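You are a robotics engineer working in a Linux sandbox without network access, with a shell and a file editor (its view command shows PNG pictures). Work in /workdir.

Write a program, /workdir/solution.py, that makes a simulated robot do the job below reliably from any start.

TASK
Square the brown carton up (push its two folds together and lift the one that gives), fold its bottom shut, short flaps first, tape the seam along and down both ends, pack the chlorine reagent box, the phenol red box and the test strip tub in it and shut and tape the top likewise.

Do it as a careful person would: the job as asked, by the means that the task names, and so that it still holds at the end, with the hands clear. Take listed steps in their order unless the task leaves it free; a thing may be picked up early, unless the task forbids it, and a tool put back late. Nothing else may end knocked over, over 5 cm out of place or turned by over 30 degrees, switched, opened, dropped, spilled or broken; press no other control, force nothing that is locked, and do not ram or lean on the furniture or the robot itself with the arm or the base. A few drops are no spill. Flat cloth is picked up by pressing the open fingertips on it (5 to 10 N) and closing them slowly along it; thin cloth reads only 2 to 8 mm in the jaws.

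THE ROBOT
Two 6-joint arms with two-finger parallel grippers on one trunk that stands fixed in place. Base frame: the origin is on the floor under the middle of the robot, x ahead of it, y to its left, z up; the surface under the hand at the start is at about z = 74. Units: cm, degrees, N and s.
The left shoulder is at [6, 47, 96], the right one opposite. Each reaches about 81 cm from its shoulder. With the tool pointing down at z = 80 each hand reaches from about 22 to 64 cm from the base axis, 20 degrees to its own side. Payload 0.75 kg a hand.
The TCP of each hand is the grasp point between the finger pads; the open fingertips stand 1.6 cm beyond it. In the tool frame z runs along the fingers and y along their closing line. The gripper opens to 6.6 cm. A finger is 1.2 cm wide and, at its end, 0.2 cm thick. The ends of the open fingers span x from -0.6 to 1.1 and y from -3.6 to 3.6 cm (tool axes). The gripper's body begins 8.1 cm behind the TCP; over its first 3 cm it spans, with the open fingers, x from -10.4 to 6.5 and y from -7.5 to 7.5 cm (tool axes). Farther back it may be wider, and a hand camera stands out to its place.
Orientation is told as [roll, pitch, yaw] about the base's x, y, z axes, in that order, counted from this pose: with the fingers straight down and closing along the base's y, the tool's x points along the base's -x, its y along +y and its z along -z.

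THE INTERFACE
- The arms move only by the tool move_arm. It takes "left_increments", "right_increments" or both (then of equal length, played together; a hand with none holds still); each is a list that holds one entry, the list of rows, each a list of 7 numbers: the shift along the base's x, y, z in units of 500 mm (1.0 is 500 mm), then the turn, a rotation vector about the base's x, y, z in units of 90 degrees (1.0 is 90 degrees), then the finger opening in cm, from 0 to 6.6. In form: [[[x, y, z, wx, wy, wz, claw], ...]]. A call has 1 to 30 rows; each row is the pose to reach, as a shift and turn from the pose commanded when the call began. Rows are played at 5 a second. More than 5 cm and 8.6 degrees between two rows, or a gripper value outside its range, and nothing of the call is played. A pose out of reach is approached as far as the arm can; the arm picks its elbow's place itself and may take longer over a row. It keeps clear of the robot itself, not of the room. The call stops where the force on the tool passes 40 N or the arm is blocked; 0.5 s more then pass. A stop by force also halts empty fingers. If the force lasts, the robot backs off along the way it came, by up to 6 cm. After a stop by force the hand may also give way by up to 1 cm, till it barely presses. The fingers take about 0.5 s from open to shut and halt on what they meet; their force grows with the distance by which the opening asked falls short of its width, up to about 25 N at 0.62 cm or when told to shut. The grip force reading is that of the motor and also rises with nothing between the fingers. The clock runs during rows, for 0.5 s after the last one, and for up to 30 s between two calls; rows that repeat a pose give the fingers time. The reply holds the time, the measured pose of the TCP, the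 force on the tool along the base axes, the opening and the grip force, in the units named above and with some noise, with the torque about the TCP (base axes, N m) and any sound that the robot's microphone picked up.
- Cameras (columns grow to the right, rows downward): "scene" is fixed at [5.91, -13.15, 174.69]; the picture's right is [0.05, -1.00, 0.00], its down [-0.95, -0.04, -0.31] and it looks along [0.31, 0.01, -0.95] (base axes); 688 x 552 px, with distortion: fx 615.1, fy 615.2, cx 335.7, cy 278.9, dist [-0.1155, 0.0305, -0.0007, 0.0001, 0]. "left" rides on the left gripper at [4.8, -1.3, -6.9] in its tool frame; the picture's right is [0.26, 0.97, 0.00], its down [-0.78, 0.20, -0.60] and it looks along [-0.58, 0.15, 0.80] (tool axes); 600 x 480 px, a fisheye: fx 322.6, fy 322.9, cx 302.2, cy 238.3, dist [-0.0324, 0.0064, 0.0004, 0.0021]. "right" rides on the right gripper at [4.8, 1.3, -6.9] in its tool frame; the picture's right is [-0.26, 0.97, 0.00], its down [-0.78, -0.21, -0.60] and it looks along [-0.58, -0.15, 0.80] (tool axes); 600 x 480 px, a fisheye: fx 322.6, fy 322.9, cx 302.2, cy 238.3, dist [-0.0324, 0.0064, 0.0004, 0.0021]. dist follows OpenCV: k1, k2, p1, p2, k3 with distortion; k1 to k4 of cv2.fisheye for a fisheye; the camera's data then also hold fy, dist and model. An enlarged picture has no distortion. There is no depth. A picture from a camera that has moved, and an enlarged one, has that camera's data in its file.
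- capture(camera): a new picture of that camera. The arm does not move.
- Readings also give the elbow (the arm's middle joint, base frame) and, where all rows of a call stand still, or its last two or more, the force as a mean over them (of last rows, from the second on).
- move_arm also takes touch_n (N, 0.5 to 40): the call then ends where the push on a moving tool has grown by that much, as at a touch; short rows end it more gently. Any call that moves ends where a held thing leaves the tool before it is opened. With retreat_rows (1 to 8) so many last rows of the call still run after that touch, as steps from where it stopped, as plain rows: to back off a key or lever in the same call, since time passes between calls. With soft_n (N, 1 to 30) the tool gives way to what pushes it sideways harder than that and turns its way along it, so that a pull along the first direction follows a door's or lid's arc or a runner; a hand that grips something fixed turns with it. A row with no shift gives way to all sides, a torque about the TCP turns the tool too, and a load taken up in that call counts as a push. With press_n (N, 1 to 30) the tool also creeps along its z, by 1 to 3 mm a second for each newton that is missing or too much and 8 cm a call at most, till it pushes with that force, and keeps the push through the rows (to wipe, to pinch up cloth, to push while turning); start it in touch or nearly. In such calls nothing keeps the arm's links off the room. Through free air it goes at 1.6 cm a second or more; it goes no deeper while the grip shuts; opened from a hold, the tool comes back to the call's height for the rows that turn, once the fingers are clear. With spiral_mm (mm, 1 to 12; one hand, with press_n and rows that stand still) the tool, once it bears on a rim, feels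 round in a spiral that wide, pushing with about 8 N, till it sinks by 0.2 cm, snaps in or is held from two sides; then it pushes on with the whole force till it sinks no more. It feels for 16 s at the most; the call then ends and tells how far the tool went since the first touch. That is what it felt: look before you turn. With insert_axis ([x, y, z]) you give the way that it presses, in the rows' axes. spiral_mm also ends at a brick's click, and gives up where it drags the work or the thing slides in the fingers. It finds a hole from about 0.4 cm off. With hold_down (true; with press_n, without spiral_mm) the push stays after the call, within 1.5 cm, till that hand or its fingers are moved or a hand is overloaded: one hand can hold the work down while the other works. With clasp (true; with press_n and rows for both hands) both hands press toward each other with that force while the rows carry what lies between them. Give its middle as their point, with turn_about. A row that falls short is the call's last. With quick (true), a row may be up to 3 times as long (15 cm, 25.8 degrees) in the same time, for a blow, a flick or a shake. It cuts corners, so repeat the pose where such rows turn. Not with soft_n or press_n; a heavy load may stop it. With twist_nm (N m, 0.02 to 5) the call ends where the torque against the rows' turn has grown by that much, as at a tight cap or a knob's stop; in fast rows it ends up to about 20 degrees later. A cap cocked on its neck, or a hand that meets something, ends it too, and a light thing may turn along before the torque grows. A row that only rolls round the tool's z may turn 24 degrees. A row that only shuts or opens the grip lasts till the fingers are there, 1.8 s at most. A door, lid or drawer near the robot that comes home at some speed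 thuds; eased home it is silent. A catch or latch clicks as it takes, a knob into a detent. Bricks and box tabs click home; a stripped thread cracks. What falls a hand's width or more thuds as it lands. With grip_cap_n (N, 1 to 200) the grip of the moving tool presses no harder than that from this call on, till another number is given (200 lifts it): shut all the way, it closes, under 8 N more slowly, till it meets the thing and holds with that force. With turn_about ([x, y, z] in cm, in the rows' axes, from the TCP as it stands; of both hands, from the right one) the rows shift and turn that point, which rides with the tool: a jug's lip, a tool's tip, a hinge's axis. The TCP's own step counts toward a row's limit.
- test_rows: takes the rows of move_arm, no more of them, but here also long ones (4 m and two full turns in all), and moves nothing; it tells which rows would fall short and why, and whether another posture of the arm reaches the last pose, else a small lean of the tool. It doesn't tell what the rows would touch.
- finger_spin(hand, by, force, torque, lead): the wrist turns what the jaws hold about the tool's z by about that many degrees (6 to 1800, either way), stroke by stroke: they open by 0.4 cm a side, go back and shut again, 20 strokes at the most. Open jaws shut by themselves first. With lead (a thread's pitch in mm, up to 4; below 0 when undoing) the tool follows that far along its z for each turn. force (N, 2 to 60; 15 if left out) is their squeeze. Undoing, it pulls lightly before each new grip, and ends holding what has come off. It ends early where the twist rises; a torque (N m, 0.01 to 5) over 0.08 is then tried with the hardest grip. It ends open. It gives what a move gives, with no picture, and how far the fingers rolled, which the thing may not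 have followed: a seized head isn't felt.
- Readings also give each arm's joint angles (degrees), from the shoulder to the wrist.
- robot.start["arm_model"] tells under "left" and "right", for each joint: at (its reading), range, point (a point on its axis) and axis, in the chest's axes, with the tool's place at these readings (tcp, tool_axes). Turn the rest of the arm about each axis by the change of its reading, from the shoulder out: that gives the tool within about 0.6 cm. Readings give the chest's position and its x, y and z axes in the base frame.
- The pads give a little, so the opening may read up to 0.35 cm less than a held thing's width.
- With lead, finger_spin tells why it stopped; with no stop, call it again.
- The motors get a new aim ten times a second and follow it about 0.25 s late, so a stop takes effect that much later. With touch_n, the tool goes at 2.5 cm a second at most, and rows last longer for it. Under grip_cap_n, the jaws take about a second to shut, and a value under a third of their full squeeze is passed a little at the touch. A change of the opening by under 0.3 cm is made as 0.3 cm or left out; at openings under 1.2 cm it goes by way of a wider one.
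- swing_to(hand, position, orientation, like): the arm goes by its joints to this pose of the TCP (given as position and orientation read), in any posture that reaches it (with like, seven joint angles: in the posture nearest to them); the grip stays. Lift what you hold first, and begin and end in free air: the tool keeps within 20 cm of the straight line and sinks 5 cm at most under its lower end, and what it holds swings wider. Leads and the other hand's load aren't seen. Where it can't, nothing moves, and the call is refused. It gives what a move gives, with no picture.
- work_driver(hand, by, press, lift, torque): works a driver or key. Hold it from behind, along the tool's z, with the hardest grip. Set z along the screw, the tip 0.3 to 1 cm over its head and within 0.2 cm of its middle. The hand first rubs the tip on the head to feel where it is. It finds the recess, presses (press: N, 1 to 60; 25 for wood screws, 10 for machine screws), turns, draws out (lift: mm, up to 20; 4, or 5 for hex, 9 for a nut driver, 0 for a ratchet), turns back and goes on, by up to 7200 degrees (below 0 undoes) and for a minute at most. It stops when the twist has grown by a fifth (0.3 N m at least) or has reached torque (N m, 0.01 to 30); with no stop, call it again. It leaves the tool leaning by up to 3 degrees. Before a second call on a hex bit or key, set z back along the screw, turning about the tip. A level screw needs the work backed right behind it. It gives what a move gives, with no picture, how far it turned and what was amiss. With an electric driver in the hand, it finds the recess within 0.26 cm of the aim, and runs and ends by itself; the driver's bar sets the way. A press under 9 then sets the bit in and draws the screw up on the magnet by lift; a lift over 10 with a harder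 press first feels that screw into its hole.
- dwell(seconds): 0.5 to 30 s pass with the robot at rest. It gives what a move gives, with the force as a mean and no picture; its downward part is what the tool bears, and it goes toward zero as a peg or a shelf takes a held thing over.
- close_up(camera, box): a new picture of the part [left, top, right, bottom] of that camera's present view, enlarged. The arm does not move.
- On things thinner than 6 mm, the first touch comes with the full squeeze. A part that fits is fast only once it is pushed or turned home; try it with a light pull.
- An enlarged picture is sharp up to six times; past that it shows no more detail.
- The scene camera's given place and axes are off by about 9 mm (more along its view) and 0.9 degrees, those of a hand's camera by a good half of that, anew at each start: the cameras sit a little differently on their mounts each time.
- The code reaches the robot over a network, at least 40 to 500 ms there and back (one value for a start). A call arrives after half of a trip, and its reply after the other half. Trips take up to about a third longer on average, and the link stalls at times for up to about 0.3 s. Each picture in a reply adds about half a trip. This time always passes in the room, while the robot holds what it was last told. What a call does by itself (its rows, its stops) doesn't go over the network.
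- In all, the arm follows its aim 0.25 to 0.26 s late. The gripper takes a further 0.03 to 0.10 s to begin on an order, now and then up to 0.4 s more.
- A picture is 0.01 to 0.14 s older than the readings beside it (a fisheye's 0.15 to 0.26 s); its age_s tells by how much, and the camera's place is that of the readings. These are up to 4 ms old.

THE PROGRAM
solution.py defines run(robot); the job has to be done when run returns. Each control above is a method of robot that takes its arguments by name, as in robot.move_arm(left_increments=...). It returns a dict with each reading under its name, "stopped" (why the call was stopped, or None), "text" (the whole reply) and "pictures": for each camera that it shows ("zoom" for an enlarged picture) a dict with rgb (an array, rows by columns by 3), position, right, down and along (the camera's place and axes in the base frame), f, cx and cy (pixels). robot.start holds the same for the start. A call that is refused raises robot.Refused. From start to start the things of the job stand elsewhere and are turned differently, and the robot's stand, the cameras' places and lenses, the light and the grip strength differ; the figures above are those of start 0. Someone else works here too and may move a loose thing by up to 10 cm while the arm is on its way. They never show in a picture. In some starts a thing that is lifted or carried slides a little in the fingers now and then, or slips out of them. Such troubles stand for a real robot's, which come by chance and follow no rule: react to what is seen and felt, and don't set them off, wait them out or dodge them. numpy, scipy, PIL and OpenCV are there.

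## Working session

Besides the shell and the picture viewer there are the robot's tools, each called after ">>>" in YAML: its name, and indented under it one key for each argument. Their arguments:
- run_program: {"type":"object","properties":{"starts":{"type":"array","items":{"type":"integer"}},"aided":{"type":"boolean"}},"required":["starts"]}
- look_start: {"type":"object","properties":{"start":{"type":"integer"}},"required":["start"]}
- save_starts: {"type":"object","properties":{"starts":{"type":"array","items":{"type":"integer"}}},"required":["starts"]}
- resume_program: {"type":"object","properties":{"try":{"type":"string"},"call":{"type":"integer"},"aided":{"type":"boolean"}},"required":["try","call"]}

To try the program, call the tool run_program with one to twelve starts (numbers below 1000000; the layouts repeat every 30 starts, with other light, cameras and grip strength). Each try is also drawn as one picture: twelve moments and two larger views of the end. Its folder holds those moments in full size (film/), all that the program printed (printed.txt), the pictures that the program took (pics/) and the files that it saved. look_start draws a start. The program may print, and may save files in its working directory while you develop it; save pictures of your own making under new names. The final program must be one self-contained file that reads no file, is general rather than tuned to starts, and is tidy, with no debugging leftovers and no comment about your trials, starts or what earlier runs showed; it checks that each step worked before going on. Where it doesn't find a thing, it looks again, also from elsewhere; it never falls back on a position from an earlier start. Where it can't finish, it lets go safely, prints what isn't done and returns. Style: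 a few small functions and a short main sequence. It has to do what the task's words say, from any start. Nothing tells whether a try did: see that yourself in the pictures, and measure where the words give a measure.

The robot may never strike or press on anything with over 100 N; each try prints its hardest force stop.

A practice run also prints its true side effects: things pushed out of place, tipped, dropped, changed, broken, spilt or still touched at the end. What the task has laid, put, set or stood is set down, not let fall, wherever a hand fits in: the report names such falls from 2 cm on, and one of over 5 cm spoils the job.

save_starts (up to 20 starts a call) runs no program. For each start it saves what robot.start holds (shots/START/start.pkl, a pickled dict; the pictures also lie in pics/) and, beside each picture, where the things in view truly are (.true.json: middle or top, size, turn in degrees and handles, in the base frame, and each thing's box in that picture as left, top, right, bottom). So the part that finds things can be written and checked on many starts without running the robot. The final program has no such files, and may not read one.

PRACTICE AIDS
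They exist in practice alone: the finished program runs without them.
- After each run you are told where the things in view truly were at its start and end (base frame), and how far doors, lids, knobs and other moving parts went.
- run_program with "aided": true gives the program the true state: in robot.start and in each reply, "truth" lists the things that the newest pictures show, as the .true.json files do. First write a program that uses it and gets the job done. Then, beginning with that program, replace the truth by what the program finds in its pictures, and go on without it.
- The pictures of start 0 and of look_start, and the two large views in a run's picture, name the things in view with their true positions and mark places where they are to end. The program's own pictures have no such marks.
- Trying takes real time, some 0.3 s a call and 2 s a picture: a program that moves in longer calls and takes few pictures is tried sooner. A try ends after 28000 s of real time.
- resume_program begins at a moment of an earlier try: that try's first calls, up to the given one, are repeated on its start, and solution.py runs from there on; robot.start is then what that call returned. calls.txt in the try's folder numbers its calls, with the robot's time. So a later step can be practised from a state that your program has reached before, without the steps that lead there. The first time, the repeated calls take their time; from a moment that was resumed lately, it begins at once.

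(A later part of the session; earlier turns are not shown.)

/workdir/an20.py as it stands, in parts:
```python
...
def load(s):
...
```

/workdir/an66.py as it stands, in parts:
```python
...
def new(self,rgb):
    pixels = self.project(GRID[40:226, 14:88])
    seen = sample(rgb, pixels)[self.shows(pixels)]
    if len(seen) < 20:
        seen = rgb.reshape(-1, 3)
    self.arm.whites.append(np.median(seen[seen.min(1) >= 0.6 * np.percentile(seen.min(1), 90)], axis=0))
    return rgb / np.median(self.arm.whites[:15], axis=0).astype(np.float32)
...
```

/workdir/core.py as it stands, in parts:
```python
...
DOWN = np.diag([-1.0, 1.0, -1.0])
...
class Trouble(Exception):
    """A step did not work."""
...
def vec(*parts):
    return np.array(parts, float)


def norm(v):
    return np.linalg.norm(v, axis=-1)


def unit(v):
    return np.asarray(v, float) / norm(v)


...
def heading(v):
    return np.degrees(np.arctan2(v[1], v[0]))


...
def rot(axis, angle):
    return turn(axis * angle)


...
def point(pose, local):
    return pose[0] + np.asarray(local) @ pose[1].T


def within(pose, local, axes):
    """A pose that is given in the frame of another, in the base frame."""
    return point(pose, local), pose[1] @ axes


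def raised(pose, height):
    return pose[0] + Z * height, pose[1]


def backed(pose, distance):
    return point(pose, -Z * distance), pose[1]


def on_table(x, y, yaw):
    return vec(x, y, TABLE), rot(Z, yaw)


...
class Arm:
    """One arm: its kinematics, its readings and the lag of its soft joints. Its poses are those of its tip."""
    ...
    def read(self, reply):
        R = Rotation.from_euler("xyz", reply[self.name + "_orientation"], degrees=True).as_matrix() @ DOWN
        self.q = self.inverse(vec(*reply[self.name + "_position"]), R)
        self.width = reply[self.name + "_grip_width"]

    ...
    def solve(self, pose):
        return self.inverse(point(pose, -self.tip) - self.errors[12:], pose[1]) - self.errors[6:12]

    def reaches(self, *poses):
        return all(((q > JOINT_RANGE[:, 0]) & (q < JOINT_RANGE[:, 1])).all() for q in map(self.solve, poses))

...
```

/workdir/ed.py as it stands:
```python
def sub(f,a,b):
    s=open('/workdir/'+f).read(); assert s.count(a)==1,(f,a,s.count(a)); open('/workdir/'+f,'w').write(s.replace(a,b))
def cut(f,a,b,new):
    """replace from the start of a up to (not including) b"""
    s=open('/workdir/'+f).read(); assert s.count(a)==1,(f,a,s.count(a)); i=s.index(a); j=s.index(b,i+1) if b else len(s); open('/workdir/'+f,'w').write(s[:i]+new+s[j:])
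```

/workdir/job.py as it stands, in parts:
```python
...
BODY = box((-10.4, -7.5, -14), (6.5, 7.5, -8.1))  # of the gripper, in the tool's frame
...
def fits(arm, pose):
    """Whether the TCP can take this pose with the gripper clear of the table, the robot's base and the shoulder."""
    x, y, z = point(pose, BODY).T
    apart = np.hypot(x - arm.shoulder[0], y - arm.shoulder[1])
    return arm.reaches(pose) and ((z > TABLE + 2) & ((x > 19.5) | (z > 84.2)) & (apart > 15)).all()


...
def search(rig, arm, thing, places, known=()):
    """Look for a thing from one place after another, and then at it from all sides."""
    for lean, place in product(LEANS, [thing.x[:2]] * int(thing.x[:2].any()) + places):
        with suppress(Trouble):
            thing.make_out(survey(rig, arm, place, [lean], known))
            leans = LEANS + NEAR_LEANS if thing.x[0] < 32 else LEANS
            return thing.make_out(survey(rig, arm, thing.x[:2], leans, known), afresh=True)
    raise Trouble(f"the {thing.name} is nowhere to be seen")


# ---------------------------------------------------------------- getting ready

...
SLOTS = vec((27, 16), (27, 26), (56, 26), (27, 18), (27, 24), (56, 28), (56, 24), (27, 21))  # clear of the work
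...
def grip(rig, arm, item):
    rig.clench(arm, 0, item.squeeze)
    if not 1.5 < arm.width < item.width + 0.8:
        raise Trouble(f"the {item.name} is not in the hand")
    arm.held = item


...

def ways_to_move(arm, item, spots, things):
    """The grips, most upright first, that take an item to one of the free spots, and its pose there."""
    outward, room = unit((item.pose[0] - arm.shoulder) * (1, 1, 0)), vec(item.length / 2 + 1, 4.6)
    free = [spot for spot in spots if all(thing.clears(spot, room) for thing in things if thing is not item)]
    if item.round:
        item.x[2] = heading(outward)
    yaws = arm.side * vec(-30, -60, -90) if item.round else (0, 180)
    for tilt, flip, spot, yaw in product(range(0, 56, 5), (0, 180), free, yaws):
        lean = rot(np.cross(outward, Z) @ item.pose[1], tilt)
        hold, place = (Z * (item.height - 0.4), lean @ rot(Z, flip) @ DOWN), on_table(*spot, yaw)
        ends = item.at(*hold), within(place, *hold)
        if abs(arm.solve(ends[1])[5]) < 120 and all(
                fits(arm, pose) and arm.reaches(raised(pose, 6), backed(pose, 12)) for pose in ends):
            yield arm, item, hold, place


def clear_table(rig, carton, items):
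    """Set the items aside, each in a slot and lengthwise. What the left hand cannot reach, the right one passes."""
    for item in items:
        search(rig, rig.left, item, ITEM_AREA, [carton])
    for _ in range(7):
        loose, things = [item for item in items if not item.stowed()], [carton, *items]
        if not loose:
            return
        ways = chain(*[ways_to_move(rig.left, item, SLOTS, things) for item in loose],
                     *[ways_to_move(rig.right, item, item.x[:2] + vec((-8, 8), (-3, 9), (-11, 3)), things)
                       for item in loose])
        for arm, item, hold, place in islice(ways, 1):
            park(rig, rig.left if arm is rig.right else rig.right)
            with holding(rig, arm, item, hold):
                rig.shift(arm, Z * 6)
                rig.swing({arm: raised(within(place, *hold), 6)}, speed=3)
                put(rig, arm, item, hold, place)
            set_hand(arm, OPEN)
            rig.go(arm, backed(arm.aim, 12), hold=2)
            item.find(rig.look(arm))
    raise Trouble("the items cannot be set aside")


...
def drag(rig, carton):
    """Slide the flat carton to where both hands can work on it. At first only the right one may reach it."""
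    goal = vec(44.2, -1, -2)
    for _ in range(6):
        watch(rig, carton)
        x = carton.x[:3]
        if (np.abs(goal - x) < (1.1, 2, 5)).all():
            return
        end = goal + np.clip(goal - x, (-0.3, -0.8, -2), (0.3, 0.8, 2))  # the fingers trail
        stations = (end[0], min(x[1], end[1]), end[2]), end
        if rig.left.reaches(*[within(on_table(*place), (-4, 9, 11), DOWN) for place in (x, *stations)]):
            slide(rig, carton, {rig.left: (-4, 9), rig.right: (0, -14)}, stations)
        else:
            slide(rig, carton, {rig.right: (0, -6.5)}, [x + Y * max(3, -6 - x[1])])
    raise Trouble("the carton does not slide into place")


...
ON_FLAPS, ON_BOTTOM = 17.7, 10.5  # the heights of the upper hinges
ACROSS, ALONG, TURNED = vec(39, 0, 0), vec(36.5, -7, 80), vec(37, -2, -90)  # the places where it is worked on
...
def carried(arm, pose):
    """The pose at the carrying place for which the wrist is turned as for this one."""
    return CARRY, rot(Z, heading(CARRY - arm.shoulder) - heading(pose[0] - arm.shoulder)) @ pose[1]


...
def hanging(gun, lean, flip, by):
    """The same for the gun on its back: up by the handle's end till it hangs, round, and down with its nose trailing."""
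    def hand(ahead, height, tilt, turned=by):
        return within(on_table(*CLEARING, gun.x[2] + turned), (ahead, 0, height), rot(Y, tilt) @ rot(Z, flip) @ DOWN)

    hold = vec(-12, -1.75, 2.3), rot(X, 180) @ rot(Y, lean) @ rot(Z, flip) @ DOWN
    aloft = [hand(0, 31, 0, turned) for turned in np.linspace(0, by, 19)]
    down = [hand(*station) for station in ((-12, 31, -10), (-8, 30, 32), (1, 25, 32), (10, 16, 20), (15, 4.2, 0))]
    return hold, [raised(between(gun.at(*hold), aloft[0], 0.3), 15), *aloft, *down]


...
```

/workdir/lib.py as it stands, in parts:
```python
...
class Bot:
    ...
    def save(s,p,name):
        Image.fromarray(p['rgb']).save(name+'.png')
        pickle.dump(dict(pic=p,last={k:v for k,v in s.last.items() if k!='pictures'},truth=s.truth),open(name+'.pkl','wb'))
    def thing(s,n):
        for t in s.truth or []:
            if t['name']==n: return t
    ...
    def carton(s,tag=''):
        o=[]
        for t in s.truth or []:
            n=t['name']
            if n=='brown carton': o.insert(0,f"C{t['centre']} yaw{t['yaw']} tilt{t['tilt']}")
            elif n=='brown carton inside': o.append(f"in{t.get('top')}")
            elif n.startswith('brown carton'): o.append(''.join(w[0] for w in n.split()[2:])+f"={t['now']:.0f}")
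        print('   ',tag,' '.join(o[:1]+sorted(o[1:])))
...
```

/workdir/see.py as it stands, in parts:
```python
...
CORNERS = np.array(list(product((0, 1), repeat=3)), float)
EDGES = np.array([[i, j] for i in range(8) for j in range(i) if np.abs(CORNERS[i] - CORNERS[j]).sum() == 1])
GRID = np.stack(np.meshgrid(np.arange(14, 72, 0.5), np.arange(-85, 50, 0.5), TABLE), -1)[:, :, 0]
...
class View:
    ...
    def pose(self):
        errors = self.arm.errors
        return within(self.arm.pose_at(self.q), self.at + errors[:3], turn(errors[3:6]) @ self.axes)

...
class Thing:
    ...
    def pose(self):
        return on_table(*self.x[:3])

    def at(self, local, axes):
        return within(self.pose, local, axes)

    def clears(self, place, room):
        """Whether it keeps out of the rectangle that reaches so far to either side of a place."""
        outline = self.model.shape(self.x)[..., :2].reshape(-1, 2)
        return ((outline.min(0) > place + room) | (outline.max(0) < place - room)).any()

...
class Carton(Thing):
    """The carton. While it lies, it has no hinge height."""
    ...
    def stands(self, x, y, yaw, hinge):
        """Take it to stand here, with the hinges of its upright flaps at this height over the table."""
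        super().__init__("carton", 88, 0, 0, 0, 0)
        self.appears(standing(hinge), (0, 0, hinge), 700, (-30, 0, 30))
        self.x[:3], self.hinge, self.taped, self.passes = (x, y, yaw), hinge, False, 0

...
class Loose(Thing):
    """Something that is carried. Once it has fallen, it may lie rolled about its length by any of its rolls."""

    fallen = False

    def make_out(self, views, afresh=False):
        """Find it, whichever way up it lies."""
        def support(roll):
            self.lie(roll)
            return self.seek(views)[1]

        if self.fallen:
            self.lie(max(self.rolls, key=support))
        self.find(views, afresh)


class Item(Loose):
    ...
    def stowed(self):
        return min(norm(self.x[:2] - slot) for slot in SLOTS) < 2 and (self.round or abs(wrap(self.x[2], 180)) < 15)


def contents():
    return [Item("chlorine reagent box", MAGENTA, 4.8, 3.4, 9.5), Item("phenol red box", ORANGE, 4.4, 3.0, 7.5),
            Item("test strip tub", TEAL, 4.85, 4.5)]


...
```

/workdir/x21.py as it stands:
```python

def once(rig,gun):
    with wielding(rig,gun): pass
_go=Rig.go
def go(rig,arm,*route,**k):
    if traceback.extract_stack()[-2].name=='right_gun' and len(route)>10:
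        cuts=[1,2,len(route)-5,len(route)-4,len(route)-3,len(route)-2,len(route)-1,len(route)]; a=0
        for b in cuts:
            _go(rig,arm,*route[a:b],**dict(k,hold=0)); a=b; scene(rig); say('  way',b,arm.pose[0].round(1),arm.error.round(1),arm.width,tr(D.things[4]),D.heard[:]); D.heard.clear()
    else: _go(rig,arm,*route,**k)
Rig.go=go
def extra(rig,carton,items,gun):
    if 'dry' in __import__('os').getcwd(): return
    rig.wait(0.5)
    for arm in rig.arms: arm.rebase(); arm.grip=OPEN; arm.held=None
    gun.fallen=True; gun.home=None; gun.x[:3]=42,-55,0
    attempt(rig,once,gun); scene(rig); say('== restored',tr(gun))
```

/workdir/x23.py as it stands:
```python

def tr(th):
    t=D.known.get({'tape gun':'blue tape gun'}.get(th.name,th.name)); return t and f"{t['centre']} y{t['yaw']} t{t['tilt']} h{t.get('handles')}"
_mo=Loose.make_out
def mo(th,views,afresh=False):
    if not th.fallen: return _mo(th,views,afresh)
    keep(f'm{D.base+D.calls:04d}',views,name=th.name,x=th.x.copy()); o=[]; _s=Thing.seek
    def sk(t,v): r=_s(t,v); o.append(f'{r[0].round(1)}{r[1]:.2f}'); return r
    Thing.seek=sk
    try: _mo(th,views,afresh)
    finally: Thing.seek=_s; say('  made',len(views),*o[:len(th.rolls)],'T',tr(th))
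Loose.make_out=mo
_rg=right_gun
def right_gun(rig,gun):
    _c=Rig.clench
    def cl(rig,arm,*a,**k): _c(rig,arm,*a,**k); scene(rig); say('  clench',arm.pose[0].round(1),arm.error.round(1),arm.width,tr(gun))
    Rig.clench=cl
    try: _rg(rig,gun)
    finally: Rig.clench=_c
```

```bash
cd /workdir && for s in 160 162 163 164 165 166 169; do echo "#### $s"; grep -E 'made [2-9]' runs/142_start$s/log.txt | sed -E 's/\[[-0-9. ]+\]([01]\.[0-9]+)/\1/g; s/ h.*//' | cut -c1-110 | awk '{k=$0; sub(/^[^T]*T/,"",k); if (c[k]++<1) print}' | head -9; done; echo; awk -F'[][]' '$2>=606&&$2<=760' runs/142_start164/log.txt | grep -v "made 1\|NOT FOUND" | cut -c1-190
```

```text
#### 160
[407] made 2 0.29 0.51 0.20 T [35.6, -64.4, 78.9] y109.0 t90
[434] made 2 0.23 0.51 0.54 T [40.0, -56.0, 78.9] y31.0 t90
[455] made 2 0.24 0.56 0.42 T [39.9, -55.8, 78.9] y32.0 t90
[474] made 2 0.97 0.37 0.47 T [42.8, -60.4, 76.9] y6.0 t0
[652] made 4 0.78 0.37 0.47 0.25 T [26.6, 17.2, 75.7] y-9.0 t0
[752] made 4 0.96 0.44 0.75 0.26 T [26.4, 31.0, 75.5] y7.0 t0
[857] made 3 0.45 0.86 T [55.5, 22.8, 76.5] y167.0 t88
[958] made 2 0.97 0.27 0.34 T [42.1, -61.3, 76.9] y33.0 t0
#### 162
[461] made 3 0.27 0.17 0.74 T [33.4, -34.3, 76.7] y-5.0 t175
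[485] made 3 0.48 0.18 0.75 T [32.8, -31.6, 76.7] y-9.0 t176
[509] made 2 0.94 0.27 0.34 T [46.3, -55.3, 76.9] y-180.0 t0
[640] made 3 0.77 0.36 0.53 0.21 T [29.0, 19.9, 75.7] y-12.0 t0
[745] made 5 0.40 0.45 0.98 0.49 T [27.8, 27.3, 89.7] y-176.0 t50
[845] made 3 0.82 0.59 T [61.8, 12.6, 76.2] y127.0 t180
[967] made 3 0.97 0.27 0.39 T [38.3, -50.5, 76.9] y6.0 t0
#### 163
[504] made 3 0.14 0.15 0.74 T [40.3, -37.0, 76.7] y164.0 t176
[529] made 2 0.92 0.34 0.30 T [47.7, -51.9, 76.9] y-119.0 t0
[716] made 5 0.88 0.35 0.66 0.25 T [28.7, 31.0, 75.5] y-26.0 t0
[831] made 3 0.11 0.07 T [72.1, 135.9, 2.5] y-35.0 t88
#### 164
[492] made 3 0.72 0.16 0.25 T [34.5, -54.1, 76.9] y15.0 t0
[630] made 5 0.94 0.50 0.74 0.38 T [27.5, 13.4, 75.7] y2.0 t0
[851] made 5 0.07 0.79 0.68 0.99 T [28.5, 32.0, 76.2] y-28.0 t90
[954] made 3 0.91 0.59 T [57.2, 9.9, 76.2] y90.0 t180
[1020] made 3 0.94 0.63 T [56.4, 10.3, 76.2] y89.0 t180
[1090] made 4 0.96 0.67 T [26.8, 16.5, 76.2] y98.0 t180
[1194] made 4 0.80 0.13 0.19 T [40.4, -53.7, 76.9] y9.0 t0
#### 165
[438] made 3 0.88 0.21 0.22 T [46.4, -46.0, 76.9] y-176.0 t0
[619] made 4 0.90 0.42 0.52 0.31 T [25.9, 18.2, 75.7] y9.0 t0
[875] made 3 0.89 0.26 0.29 T [48.1, -48.4, 76.9] y22.0 t0
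[965] made 3 0.89 0.25 0.32 T [47.5, -48.2, 76.9] y22.0 t0
[1040] made 3 0.89 0.27 0.28 T [47.1, -48.3, 76.9] y23.0 t0
[1126] made 3 0.88 0.29 0.28 T [46.7, -48.5, 76.9] y24.0 t0
#### 166
[388] made 3 0.97 0.28 0.28 T [42.0, -53.2, 76.9] y11.0 t0
[474] made 2 0.15 0.00 0.60 T [49.4, -67.9, 76.7] y-156.0 t176
[499] made 2 0.94 0.39 0.43 T [47.0, -52.1, 76.9] y-121.0 t0
[678] made 4 0.44 0.59 0.98 0.64 T [27.4, 36.8, 75.5] y-25.0 t180
[843] made 3 0.97 0.31 0.36 T [41.8, -50.5, 76.9] y3.0 t0
#### 169
[409] made 3 0.14 0.20 0.76 T [38.7, -44.7, 76.7] y165.0 t176
[436] made 3 0.24 0.29 0.77 T [39.3, -48.5, 76.7] y160.0 t176
[461] made 2 0.93 0.24 0.32 T [46.6, -52.5, 76.9] y-121.0 t0
[602] made 4 0.75 0.30 0.47 0.24 T [25.8, 17.6, 75.7] y17.0 t0
[648] made 3 0.93 0.41 0.66 0.33 T [35.5, 19.8, 75.7] y16.0 t0
[804] made 3 0.85 0.77 T [56.0, 23.2, 76.2] y-137.0 t0
[900] made 2 0.97 0.38 0.49 T [38.5, -62.9, 76.9] y2.0 t0

[606] == DROP chlorine reagent box [25 16 94] [27.5, 13.4, 75.7] y2.0 t0 hNone
[606] TROUBLE induced slip ['pack', 'lower_in', 'drop']
[606] L[25 16 94.2] e[0 0 0] F[5 -5 -1] R[33.6 -28.5 111.3] e[0 0 0] F[1 -0 0] C[35.7, -9.1, 79.2] y178 t90 W=90 bb=90 bt=1 fb=90 lb=90 rb=90 ['thud']
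[616] find carton lr [36 -1.8 -93.1 91.1 -0.2 2.8 1.1 3.6] err [0 -0.4 -0.8] s0.91 moved 0.0 W=90 bb=90 bt=1 fb=90 lb=90 rb=90
[618] filled 1.75
[618] made 0 [26.6 15.9 -0.1]0.00 [26.6 15.9 -0.1]0.00 [26.6 15.9 -0.1]0.00 [26.6 15.9 -0.1]0.00 T [27.5, 13.4, 75.7] y2.0 t0 hNone
[620] find chlori l [28 12.9 0.1] err [0.5 -0.5 -1.9] s0.81 moved 3.3
[630] find chlori lllll [27.8 13 0.9] err [0.3 -0.4 -1.1] s0.94 moved 0.1
[630] made 5 [27.8 13 0.9]0.94 [27.8 13.7 360.5]0.50 [27.9 13 0.8]0.74 [27.8 13.7 180.6]0.38 T [27.5, 13.4, 75.7] y2.0 t0 hNone
[632] find phenol l [27.2 26 -1] err [0.6 -0.4 -1] s0.82 moved 0.1
[640] find phenol llll [27 26 -0.8] err [0.4 -0.4 -0.8] s0.85 moved 0.1
[642] find test s l [55.8 26.1 -27.7] err [0.5 -0.6 0] s0.83 moved 0.1
[650] find test s llll [55.8 26 -23.3] err [0.5 -0.7 0] s0.91 moved 0.0
[653] find chlori l [27.9 12.9 1.3] err [0.4 -0.5 -0.7] s0.80 moved 0.1
[655] STOP stopped in row 2 (left hand): the force on the tool passed its limit at 40 N (the readings are from after the stop); the commanded
[655] TROUBLE stopped in row 2 (left hand): the force on the tool passed its limit at 40 N (the readings are from after the stop); the commanded pose is now the measured one ['pack', 'clear_
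[655] L[28.1 11.5 84] e[0 0 0] F[-0 1 1] R[30.2 -52.1 104.3] e[0 0 0] F[1 -1 -1] C[35.7, -9.1, 79.2] y178 t90 W=90 bb=90 bt=9 fb=90 lb=90 rb=90
[665] find carton lr [36.1 -2.2 -92.1 91.2 -0.5 3.1 0.7 3] err [0 -0.4 -0.8] s0.89 moved 0.4 W=90 bb=90 fb=90 lb=90 rb=90
[667] filled 3.0
[669] find chlori l [27.9 12.9 1.2] err [0.4 -0.5 -0.8] s0.89 moved 0.1
[679] find chlori lllll [27.8 12.9 1] err [0.3 -0.5 -1] s0.92 moved 0.0
[679] made 5 [27.8 12.9 1]0.92 [27.8 13.7 0.8]0.44 [27.8 13 361]0.73 [27.8 13.7 180.9]0.35 T [27.5, 13.4, 75.7] y2.0 t0 hNone
[681] find phenol l [27.2 26.1 -1.2] err [0.6 -0.3 -1.2] s0.89 moved 0.2
[689] find phenol llll [27 26 -0.9] err [0.4 -0.4 -0.9] s0.85 moved 0.2
[691] find test s l [55.8 26.1 -22.6] err [0.5 -0.6 0] s0.85 moved 0.1
[699] find test s llll [55.8 26.1 -22.4] err [0.5 -0.6 0] s0.90 moved 0.0
[702] find chlori l [27.9 13 1.3] err [0.4 -0.4 -0.7] s0.82 moved 0.1
[704] STOP stopped in row 2 (left hand): the force on the tool passed its limit at 40 N (the readings are from after the stop); the commanded
[704] TROUBLE stopped in row 2 (left hand): the force on the tool passed its limit at 40 N (the readings are from after the stop); the commanded pose is now the measured one ['pack', 'clear_
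[704] L[27.7 11.5 84] e[0 0 0] F[0 1 2] R[30.2 -52.2 104.4] e[0 0 0] F[0 -0 1] C[36.0, -9.5, 79.2] y179 t90 W=90 bb=90 bt=8 fb=90 lb=90 rb=90
[714] find carton lr [36.2 -2.6 -90.9 91.2 -0.5 2.6 0.1 3.1] err [0 -0.3 -1.2] s0.87 moved 0.4 W=90 bb=90 bt=1 fb=90 lb=90 rb=90
[716] filled 2.25
[718] find chlori l [27.8 12.9 1.3] err [0.3 -0.5 -0.7] s0.88 moved 0.1
[726] find chlori llll [27.8 12.9 360.8] err [0.3 -0.5 -1.2] s0.92 moved 0.0
[726] made 4 [27.8 12.9 360.8]0.92 [27.8 13.7 0.3]0.40 [27.7 13 0.7]0.70 [27.9 13.7 180]0.31 T [27.5, 13.4, 75.7] y2.0 t0 hNone
[728] find phenol l [27.1 26 -1.1] err [0.5 -0.4 -1.1] s0.90 moved 0.1
[736] find phenol llll [27 26 -0.4] err [0.4 -0.4 -0.4] s0.91 moved 0.1
[738] find test s l [55.9 26.2 -22.4] err [0.6 -0.5 0] s0.83 moved 0.1
[746] find test s llll [55.8 26.2 -22.1] err [0.5 -0.5 0] s0.88 moved 0.1
[749] find chlori l [27.9 12.9 361.3] err [0.4 -0.5 -0.7] s0.77 moved 0.2
```

```bash
cd /workdir && for a in "160 407 480" "169 409 445" "164 954 970" "162 461 470"; do set -- $a; echo "#### $1"; awk -F'[][]' -v a=$2 -v b=$3 '$2>=a&&$2<=b' runs/142_start$1/log.txt | grep -v "made 1\|NOT FOUND\|STOP" | sed -E 's/ C\[.*//; s/\(the readings.*one//' | cut -c1-170; done; echo "#### 165"; awk -F'[][]' '$2>=860' runs/142_start165/log.txt | grep -v "made\|NOT FOUND" | cut -c1-260
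```

```text
#### 160
[407] find tape g rr [35 -60.4 108.3 20.5] err [-0.6 4 -0.7] s0.65 moved 0.1
[407] made 2 [41.1 -73.2 102.3 20]0.29 [34.8 -60.5 465.8 11.9]0.51 [41.3 -68 302.8 20]0.20 T [35.6, -64.4, 78.9] y109.0 t90 h[[38.6, -73.2, 77.2]]
[409] find tape g r [34.8 -60.4 108.2 9.7] err [-0.8 4 -0.8] s0.71 moved 0.2
[414] clench [38.3 -71 80.2] [-0.1 0.1 -0] 3.36 [35.4, -64.4, 78.9] y108.0 t90 h[[38.3, -73.3, 77.2]]
[416] TROUBLE stopped in row 23 (right hand): the force on the tool passed its limit at 40 N  ['tape', '__enter__', 'wielding']
[416] L[33.6 24.6 111] e[0 0 0] F[0 0 0] R[34.6 -59.8 79.7] e[0 0 0] F[-2 2 1] w3.39
[428] find carton lr [35.4 -5.8 78 89.4 88 88 49.7 53.6] err [0.1 0.3 -0.1] s0.81 moved 0.0 W=89 bb=53 bt=2 fb=53 lb=88 rb=88
[430] find tape g r [44.4 -52.8 395.2 13.3] err [4.4 3.2 4.2] s0.83 moved 12.3
[434] find tape g rr [24.5 -62.8 565 20] err [-15.5 -6.8 174] s0.54 moved 22.3
[434] made 2 [31.7 -60.6 726.1 20]0.23 [43.8 -53.7 752.2 20.3]0.51 [24.5 -62.8 565 20]0.54 T [40.0, -56.0, 78.9] y31.0 t90 h[[32.0, -60.9, 77.2]]
[436] find tape g r [25.5 -62.5 572.4 20] err [-14.5 -6.5 -178.6] s0.68 moved 1.0
[439] TROUBLE stopped in row 2 (right hand): the force on the tool passed its limit at 40 N  ['tape', '__enter__', 'wielding']
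[439] L[33.7 24.4 110.5] e[0 0 0] F[-3 1 -1] R[37.3 -58.6 82.5] e[0 0 0] F[-2 1 2]
[449] find carton lr [35.4 -5.8 78.4 89.5 88 88 49.2 53.4] err [0.1 0.3 0.3] s0.79 moved 0.0 W=89 bb=53 bt=2 fb=53 lb=88 rb=88
[451] find tape g r [43 -53.9 753.4 15.9] err [3.1 1.9 1.4] s0.92 moved 19.5
[455] find tape g rr [43.6 -53 754.3 18.9] err [3.7 2.8 2.3] s0.56 moved 1.1
[455] made 2 [31.7 -60.6 1087.5 20]0.24 [43.6 -53 754.3 18.9]0.56 [24.2 -62.9 925.6 20]0.42 T [39.9, -55.8, 78.9] y32.0 t90 h[[31.9, -60.8, 77.2]]
[457] find tape g r [44 -53.5 751.1 10.2] err [4.1 2.3 -0.9] s0.68 moved 0.6
[461] clench [34.4 -59.4 80.2] [0.1 -0 0] 3.36 [39.8, -55.8, 78.9] y31.0 t90 h[[31.8, -60.6, 77.2]]
[465] clench [36.7 -63.5 79] [0.3 -0.2 0.4] 6.57 [42.8, -60.4, 76.9] y6.0 t0 h[[33.7, -63.1, 76.9]]
[470] find tape g r [43.1 -60.3 1086.1 20] err [0.3 0.1 0.1] s0.95 moved 2.5
[474] find tape g rr [43.1 -60.3 1086 20] err [0.3 0.1 -0] s0.97 moved 0.0
[474] made 2 [43.1 -60.3 1086 20]0.97 [46.9 -59.9 1241.7 30.9]0.37 [24.5 -62.2 1267.2 20]0.47 T [42.8, -60.4, 76.9] y6.0 t0 h[[33.7, -63.1, 76.9]]
[476] find tape g r [43 -60.3 1086.4 20] err [0.2 0.1 0.4] s0.91 moved 0.1
#### 169
[409] find tape g rrr [38.8 -44.8 164.7 20] err [0.1 -0.1 -0.3] s0.76 moved 0.8
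[409] made 3 [46.7 -50.9 525.5 20]0.14 [41.1 -12 519.8 93.5]0.20 [38.8 -44.8 164.7 20]0.76 T [38.7, -44.7, 76.7] y165.0 t176 h[[47.2, -48.8, 76.1]]
[411] find tape g r [39.2 -46.1 163.3 20] err [0.5 -0.2 0.3] s0.80 moved 1.4
[417] clench [50 -51.3 76.6] [-0.1 -0.1 0] 2.18 [38.8, -46.2, 76.7] y164.0 t176 h[[47.2, -50.4, 76.1]]
[418] TROUBLE the tape gun has slipped from the hand ['tape', '__enter__', 'wielding']
[418] L[33.4 24.6 110.9] e[0 0 0] F[0 -0 1] R[48.9 -51.2 90.2] e[0 0 0] F[-1 -0 -1] w0.0
[428] find carton lr [36 -5.7 81.5 90 88 88 92.2 93] err [-0.3 -0.1 0.8] s0.91 moved 0.1 W=90 bb=90 bt=2 fb=90 ft=-1 lb=90 rb=90
[430] find tape g r [39.2 -48.5 159.7 20] err [-0.1 -0 -0.3] s0.77 moved 2.4
[436] find tape g rrr [39.5 -48.6 159.9 20] err [0.2 -0.1 -0.1] s0.77 moved 0.3
[436] made 3 [39.6 -48.5 138.3 20]0.24 [65.4 -27.7 426.6 -0.6]0.29 [39.5 -48.6 159.9 20]0.77 T [39.3, -48.5, 76.7] y160.0 t176 h[[47.5, -53.3, 76.1]]
[438] find tape g r [39.2 -48.6 159.7 20] err [-0.1 -0.1 -0.3] s0.88 moved 0.4
[445] clench [49.4 -54.4 76.5] [-0.2 -0 -0.1] 2.18 [39.3, -48.6, 76.7] y159.0 t176 h[[47.4, -53.5, 76.1]]
#### 164
[954] find test s lll [57.5 9.4 20.3] err [0.3 -0.5 0] s0.92 moved 0.1
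[954] made 3 [57.5 9.3 28.2]0.91 [57.4 9.4 202]0.59 T [57.2, 9.9, 76.2] y90.0 t180 hNone
[957] find test s l [57.5 9.2 -38.3] err [0.3 -0.7 0] s0.88 moved 0.2
[965] RANGE left [38 56 20 -2 89 -0] ['__exit__', 'holding', 'sw', 'swing']
[966] TEXT ['left hand out of reach, approached as far as the arm can: row 9 (row 9: the arm is stretched; short by 1.0 cm and 1.0 degrees)']
[966] TROUBLE a pose is out of reach ['pack', 'clear_table', '__exit__']
[966] L[57 9.5 94.8] e[0 0 0] F[-7 4 0] w4.65 R[29.8 -51.8 104.3] e[0 0 0] F[1 -1 1]
[966] RANGE left [37 58 19 -2 88 -2] ['bear', 'shift', 'go', 'move']
#### 162
[461] find tape g rrr [32.6 -34.5 354.5 20] err [-0.8 -0.2 -0.5] s0.74 moved 0.7
[461] made 3 [15.7 -32.1 528.2 20]0.27 [29.8 -0.4 496.4 34.5]0.17 [32.6 -34.5 354.5 20]0.74 T [33.4, -34.3, 76.7] y-5.0 t175 h[[24.3, -31.7, 76.1]]
[463] find tape g r [32.2 -33.2 353.1 20] err [-1 0 0.1] s0.92 moved 1.3
[467] TEXT ["right hand out of reach, approached as far as the arm can: row 2 (row 2: the arm would meet the robot's body; short by 1.3 cm and 0.0 degrees)"]
[467] TROUBLE a pose is out of reach ['tape', '__enter__', 'wielding']
[467] L[33.5 24.7 111] e[0 0 0] F[-0 1 0] R[20.5 -30.1 80.5] e[0 0 0] F[2 1 5]
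#### 165
[863] find carton lr [37 -6.8 76.2 92.2 88 88 44.2 45.8] err [0.6 0.5 -0.6] s0.90 moved 0.5 W=89 bb=90 bt=45 fb=90 ft=42 lb=90 lt=88 rb=90 rt=87
[863] == 14 tape the top t=1692
[867] find carton lr [37.1 -6.8 76.2 92.1 88 88 44.3 46.2] err [0.6 0.4 -0.6] s0.90 moved 0.0 W=89 bb=90 bt=45 fb=90 ft=42 lb=90 lt=88 rb=90 rt=87
[869] find tape g r [48.7 -47.9 381.1 20] err [0.6 0.5 -0.9] s0.90 moved 2.4
[875] find tape g rrr [48.7 -48.1 381.9 20] err [0.6 0.3 -0.1] s0.89 moved 0.1
[877] find tape g r [48.5 -48 382.4 20] err [0.4 0.4 0.4] s0.87 moved 0.2
[947] TROUBLE the tape does not go on down the near end ['tape', 'lay_strip', 'tape_near_end']
[947] L[42.8 5.4 98.6] e[0.1 0 0.9] F[3 -1 -1] w0.0 R[44.6 -51.3 88.6] e[-0.2 0.1 -0.2] F[0 1 -7] C[37.6, 1.0, 79.2] y-13 t90 W=89 bb=90 bt=90 fb=90 ft=90 lb=90 lt=90 rb=90 rt=90 ['taker=1.94', 'rip', 'rip, snap, rip', 'rip, rip', 'rip', 'rip', 'rip, rip', 'ri
[957] find carton lr [36.6 -6.3 76.9 91.7 88.1 88 92.5 92.4] err [0.7 0.3 0] s0.94 moved 0.7 W=89 bb=90 bt=90 fb=90 ft=90 lb=90 lt=90 rb=90 rt=90
[959] find tape g r [48.1 -47.8 382.1 20] err [0.6 0.4 0.1] s0.82 moved 0.5
[965] find tape g rrr [48.1 -47.8 381.9 20] err [0.6 0.4 -0.1] s0.89 moved 0.0
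[967] find tape g r [47.8 -47.8 382.6 20] err [0.3 0.4 0.6] s0.86 moved 0.2
[1021] TROUBLE the tape does not stick to the far end ['tape', 'lay_strip', 'tape_far_end']
[1021] L[29 5.4 98.3] e[0.2 -0.2 0.8] F[1 -2 -1] R[44.6 -51.1 89.6] e[0.2 0.1 0.7] F[1 -1 -4] C[37.5, 1.3, 79.2] y-14 t90 W=89 bb=90 bt=90 fb=90 ft=90 lb=90 lt=90 rb=90 rt=90 ['taker=2.02']
[1032] find carton lr [36.3 -6 75.6 91.4 88.1 88 94.8 94.9] err [0.7 0.2 0] s0.93 moved 0.4 W=89 bb=90 bt=90 fb=90 ft=90 lb=90 lt=90 rb=90 rt=90
[1034] find tape g r [47.7 -47.9 383.7 20] err [0.6 0.4 0.7] s0.86 moved 0.2
[1040] find tape g rrr [47.7 -48 743.5 20] err [0.6 0.3 0.5] s0.89 moved 0.0
[1042] find tape g r [47.5 -48 744.2 20] err [0.4 0.3 1.2] s0.87 moved 0.2
[1108] TROUBLE the tape does not stick to the seam ['tape', 'lay_strip', 'tape_seam']
[1108] L[42.2 6.1 98.4] e[0.1 -0 0.7] F[2 -2 -2] w0.0 R[44.2 -51.5 88.8] e[0.2 0 0] F[1 -0 -6] C[37.1, 1.8, 79.2] y-14 t90 W=89 bb=90 bt=90 fb=90 ft=90 lb=90 lt=90 rb=90 rt=90 ['taker=1.98', 'rip', 'rip, snap, rip', 'rip', 'rip', 'rip', 'snap']
[1118] find carton lr [36 -5.4 76.3 91.7 88.1 88 92.7 92.3] err [0.6 0.3 0] s0.96 moved 0.6 W=89 bb=90 bt=90 fb=90 ft=90 lb=90 lt=90 rb=90 rt=90
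[1120] find tape g r [47.3 -48 744 20] err [0.6 0.5 -0] s0.83 moved 0.2
[1126] find tape g rrr [47.3 -48.1 743.7 20] err [0.6 0.4 -0.3] s0.88 moved 0.0
[1128] find tape g r [47.1 -48.1 744.3 20] err [0.4 0.4 0.3] s0.88 moved 0.2
[1199] find carton lr [35.6 -4.8 77.9 92 88.1 88 93.3 92.7] err [0.6 0.4 0.5] s0.93 moved 0.8 W=89 bb=90 bt=90 fb=90 ft=90 lb=90 lt=90 rb=90 rt=90 taker=1.97
[1199] == end t=2562
```

```bash
cd /workdir && grep -E "^\[947\] L" runs/142_start165/log.txt | sed 's/.*taker/taker/'; awk '$1>=925&&$1<=940' runs/142_start165/calls.txt | tr '\n' ';'; python3 - <<'E'
from PIL import Image; import glob
ims=[]
for s in (165,160,162,169):
    fs=sorted(glob.glob(f'/workdir/runs/142_start{s}/a??.png')); ims+=[Image.open(f).resize((320,256)) for f in fs[:6]]
    while len(ims)%6: ims.append(Image.new('RGB',(320,256)))
W=Image.new('RGB',(1920,256*(len(ims)//6)))
for i,im in enumerate(ims): W.paste(im,(i%6*320,i//6*256))
W.save('/workdir/v/m.jpg',quality=88)
E
```

```text
taker=1.94', 'rip', 'rip, snap, rip', 'rip, rip', 'rip', 'rip', 'rip, rip', 'rip, rip', 'snap']
925 1853.9 s move_arm;926 1857.2 s move_arm;927 1860.1 s move_arm;928 1861.4 s move_arm;929 1862.3 s move_arm;930 1864.0 s move_arm;931 1865.6 s move_arm;932 1868.5 s move_arm;933 1870.3 s move_arm;934 1872.4 s move_arm;935 1875.1 s move_arm;936 1876.4 s move_arm;937 1880.5 s move_arm;938 1883.2 s move_arm;939 1884.5 s move_arm;940 1889.6 s move_arm;
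```

View /workdir/v/m.jpg

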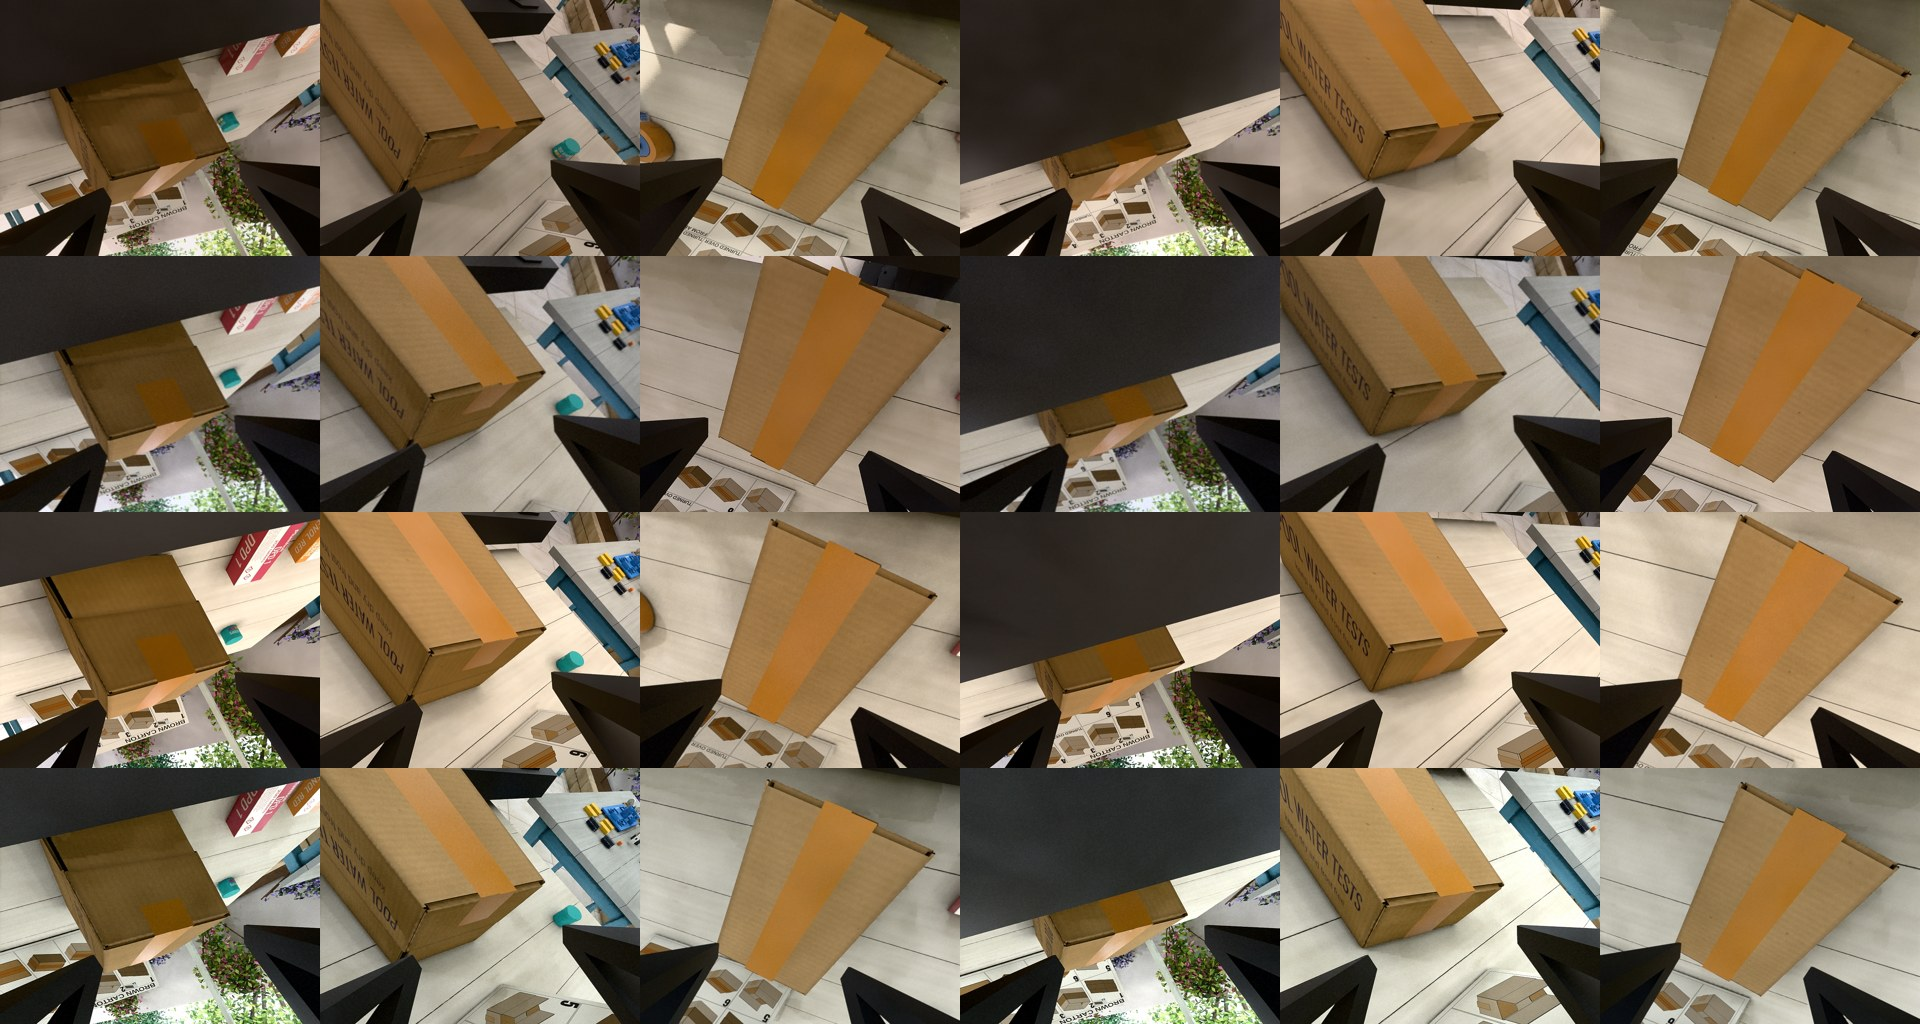

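```bash
cd /workdir && for s in 160 162 163 164 165 166 167 169; do echo -n "$s: "; grep -o "taker=[0-9.]*" runs/142_start$s/log.txt | tr '\n' ' '; echo; done; python3 - <<'E'
from ed import *
import re
for f in ('core.py','see.py','job.py','x20.py','x21.py','x22.py','x23.py'):
    s=open('/workdir/'+f).read(); s=re.sub(r'\.fallen\b','.upset',s); open('/workdir/'+f,'w').write(s)
sub('see.py','''    """Something that is carried. Once it has fallen, it may lie rolled about its length by any of its rolls."""

    fallen = False
''','''    """Something that is carried. Once it may have been upset, it may lie rolled about its length by any of its rolls."""

    upset = False
''')
sub('see.py','Once it may have been upset, it may lie rolled','Once upset, it may lie rolled')
sub('job.py','''    raise Trouble(f"the {thing.name} is nowhere to be seen")


# ---------------------------------------------------------------- getting ready''','''    thing.upset = True
    raise Trouble(f"the {thing.name} is nowhere to be seen")


# ---------------------------------------------------------------- getting ready''')
sub('job.py','''item.width + 0.8:
        raise''','''item.width + 0.8:
        item.upset = True
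        raise''')
cut('job.py','def ways_to_move','def clear_table','''def ways_to_move(arm, item, spots, carton, items):
    """The grips, most upright first, that take an item to one of the free spots, and its pose there."""
    def bumps(hold):
        body = point(item.at(*hold), BODY)[:, :2]
        return not carton.clears(body.mean(0), np.ptp(body, axis=0) / 2)

    outward, room = unit((item.pose[0] - arm.shoulder) * (1, 1, 0)), vec(item.length / 2 + 1, 4.6)
    free = [spot for spot in spots if all(thing.clears(spot, room) for thing in [carton, *items] if thing is not item)]
    if item.round:
        item.x[2] = heading(outward)
    yaws = arm.side * vec(-30, -60, -90) if item.round else (0, 180)
    holds = [(Z * (item.height - 0.4), rot(np.cross(outward, Z) @ item.pose[1], tilt) @ rot(Z, flip) @ DOWN)
             for tilt, flip in product(range(0, 56, 5), (0, 180))]
    if carton.hinge:  # it stands in the way
        holds.sort(key=bumps)
        free.sort(key=lambda spot: norm(spot - item.x[:2]))
    for hold, spot, yaw in product(holds, free, yaws):
        place = on_table(*spot, yaw)
        ends = item.at(*hold), within(place, *hold)
        if abs(arm.solve(ends[1])[5]) < 120 and all(
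                fits(arm, pose) and arm.reaches(raised(pose, 6), backed(pose, 12)) for pose in ends):
            yield arm, item, hold, place


''')
sub('job.py','''        loose, things = [item for item in items if not item.stowed()], [carton, *items]
''','''        loose = [item for item in items if not item.stowed()]
''')
sub('job.py','SLOTS, things) for','SLOTS, carton, items) for')
sub('job.py','(-11, 3)), things)','(-11, 3)), carton, items)')
sub('job.py','vec(-12, -1.75, 2.3)','vec(-11.3, -1.75, 2.3)')
sub('main.py','range(6)','range(8)')
E
cat > an87.py <<'E'
exec(open('core.py').read()); exec(open('see.py').read()); exec(open('job.py').read())
import pickle,time
np.set_printoptions(precision=1,suppress=True,linewidth=170)
s=pickle.load(open('shots/12/start.pkl','rb')); arm=Arm('left',s); rng=np.random.default_rng(0)
c=Carton(); c.stands(*TURNED,ON_BOTTOM); n=b=0
for k in range(90):
    its=contents()
    for it,sl in zip(its,SLOTS): it.x[:2]=sl
    i=k%3; it=its[i]; it.x[:2]+=rng.normal(0,5,2); it.x[2]=rng.normal(0,35); it.x[0]=max(it.x[0],23); it.x[1]=max(it.x[1],10.5)
    if it.stowed(): continue
    w=list(islice(ways_to_move(arm,it,SLOTS,c,its[i:]),1)); n+=1
    if not w: print(it.name[:4],it.x,'NONE'); continue
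    _,_,h,p=w[0]; body=point(it.at(*h),BODY)[:,:2]
    if not c.clears(body.mean(0),np.ptp(body,axis=0)/2): print(it.name[:4],it.x,'bump',body[:,1].min().round(1),p[0])
print(n)
E
python3 an87.py
```

```text
160: taker=1.73 taker=1.73 taker=1.74 
162: taker=1.64 taker=1.72 taker=1.62 
163: taker=1.74 taker=1.82 
164: taker=1.76 taker=1.78 taker=1.74 
165: taker=1.97 taker=2.03 taker=1.94 taker=2.02 taker=1.98 taker=1.97 
166: taker=1.83 taker=1.81 taker=1.79 taker=1.83 
167: taker=1.71 taker=1.65 
169: taker=1.77 taker=1.79 taker=1.77 
chlo [ 23.8  14.1 -38.2] bump 1.8 [27. 16. 74.]
phen [23.  32.1 11.9] NONE
chlo [ 28.6  14.2 -66.6] bump 1.7 [27. 16. 74.]
chlo [ 24.4  15.9 -52. ] bump 3.1 [27. 16. 74.]
chlo [26.  10.8 21.5] bump 1.4 [27. 16. 74.]
chlo [ 24.6  10.5 -45.8] bump -2.2 [27. 16. 74.]
chlo [23.  13.6 48.2] bump 3.8 [27. 16. 74.]
chlo [ 27.   13.2 -30.4] bump 1.5 [27. 16. 74.]
chlo [ 23.   10.5 -61.9] bump -2.2 [27. 16. 74.]
phen [ 23.   10.5 -40. ] bump -1.9 [27. 16. 74.]
phen [ 25.1  38.8 -11.4] NONE
chlo [32.3 11.4 28.2] bump 1.7 [27. 16. 74.]
chlo [ 24.7  10.7 -12.1] bump 1.2 [27. 16. 74.]
85
```

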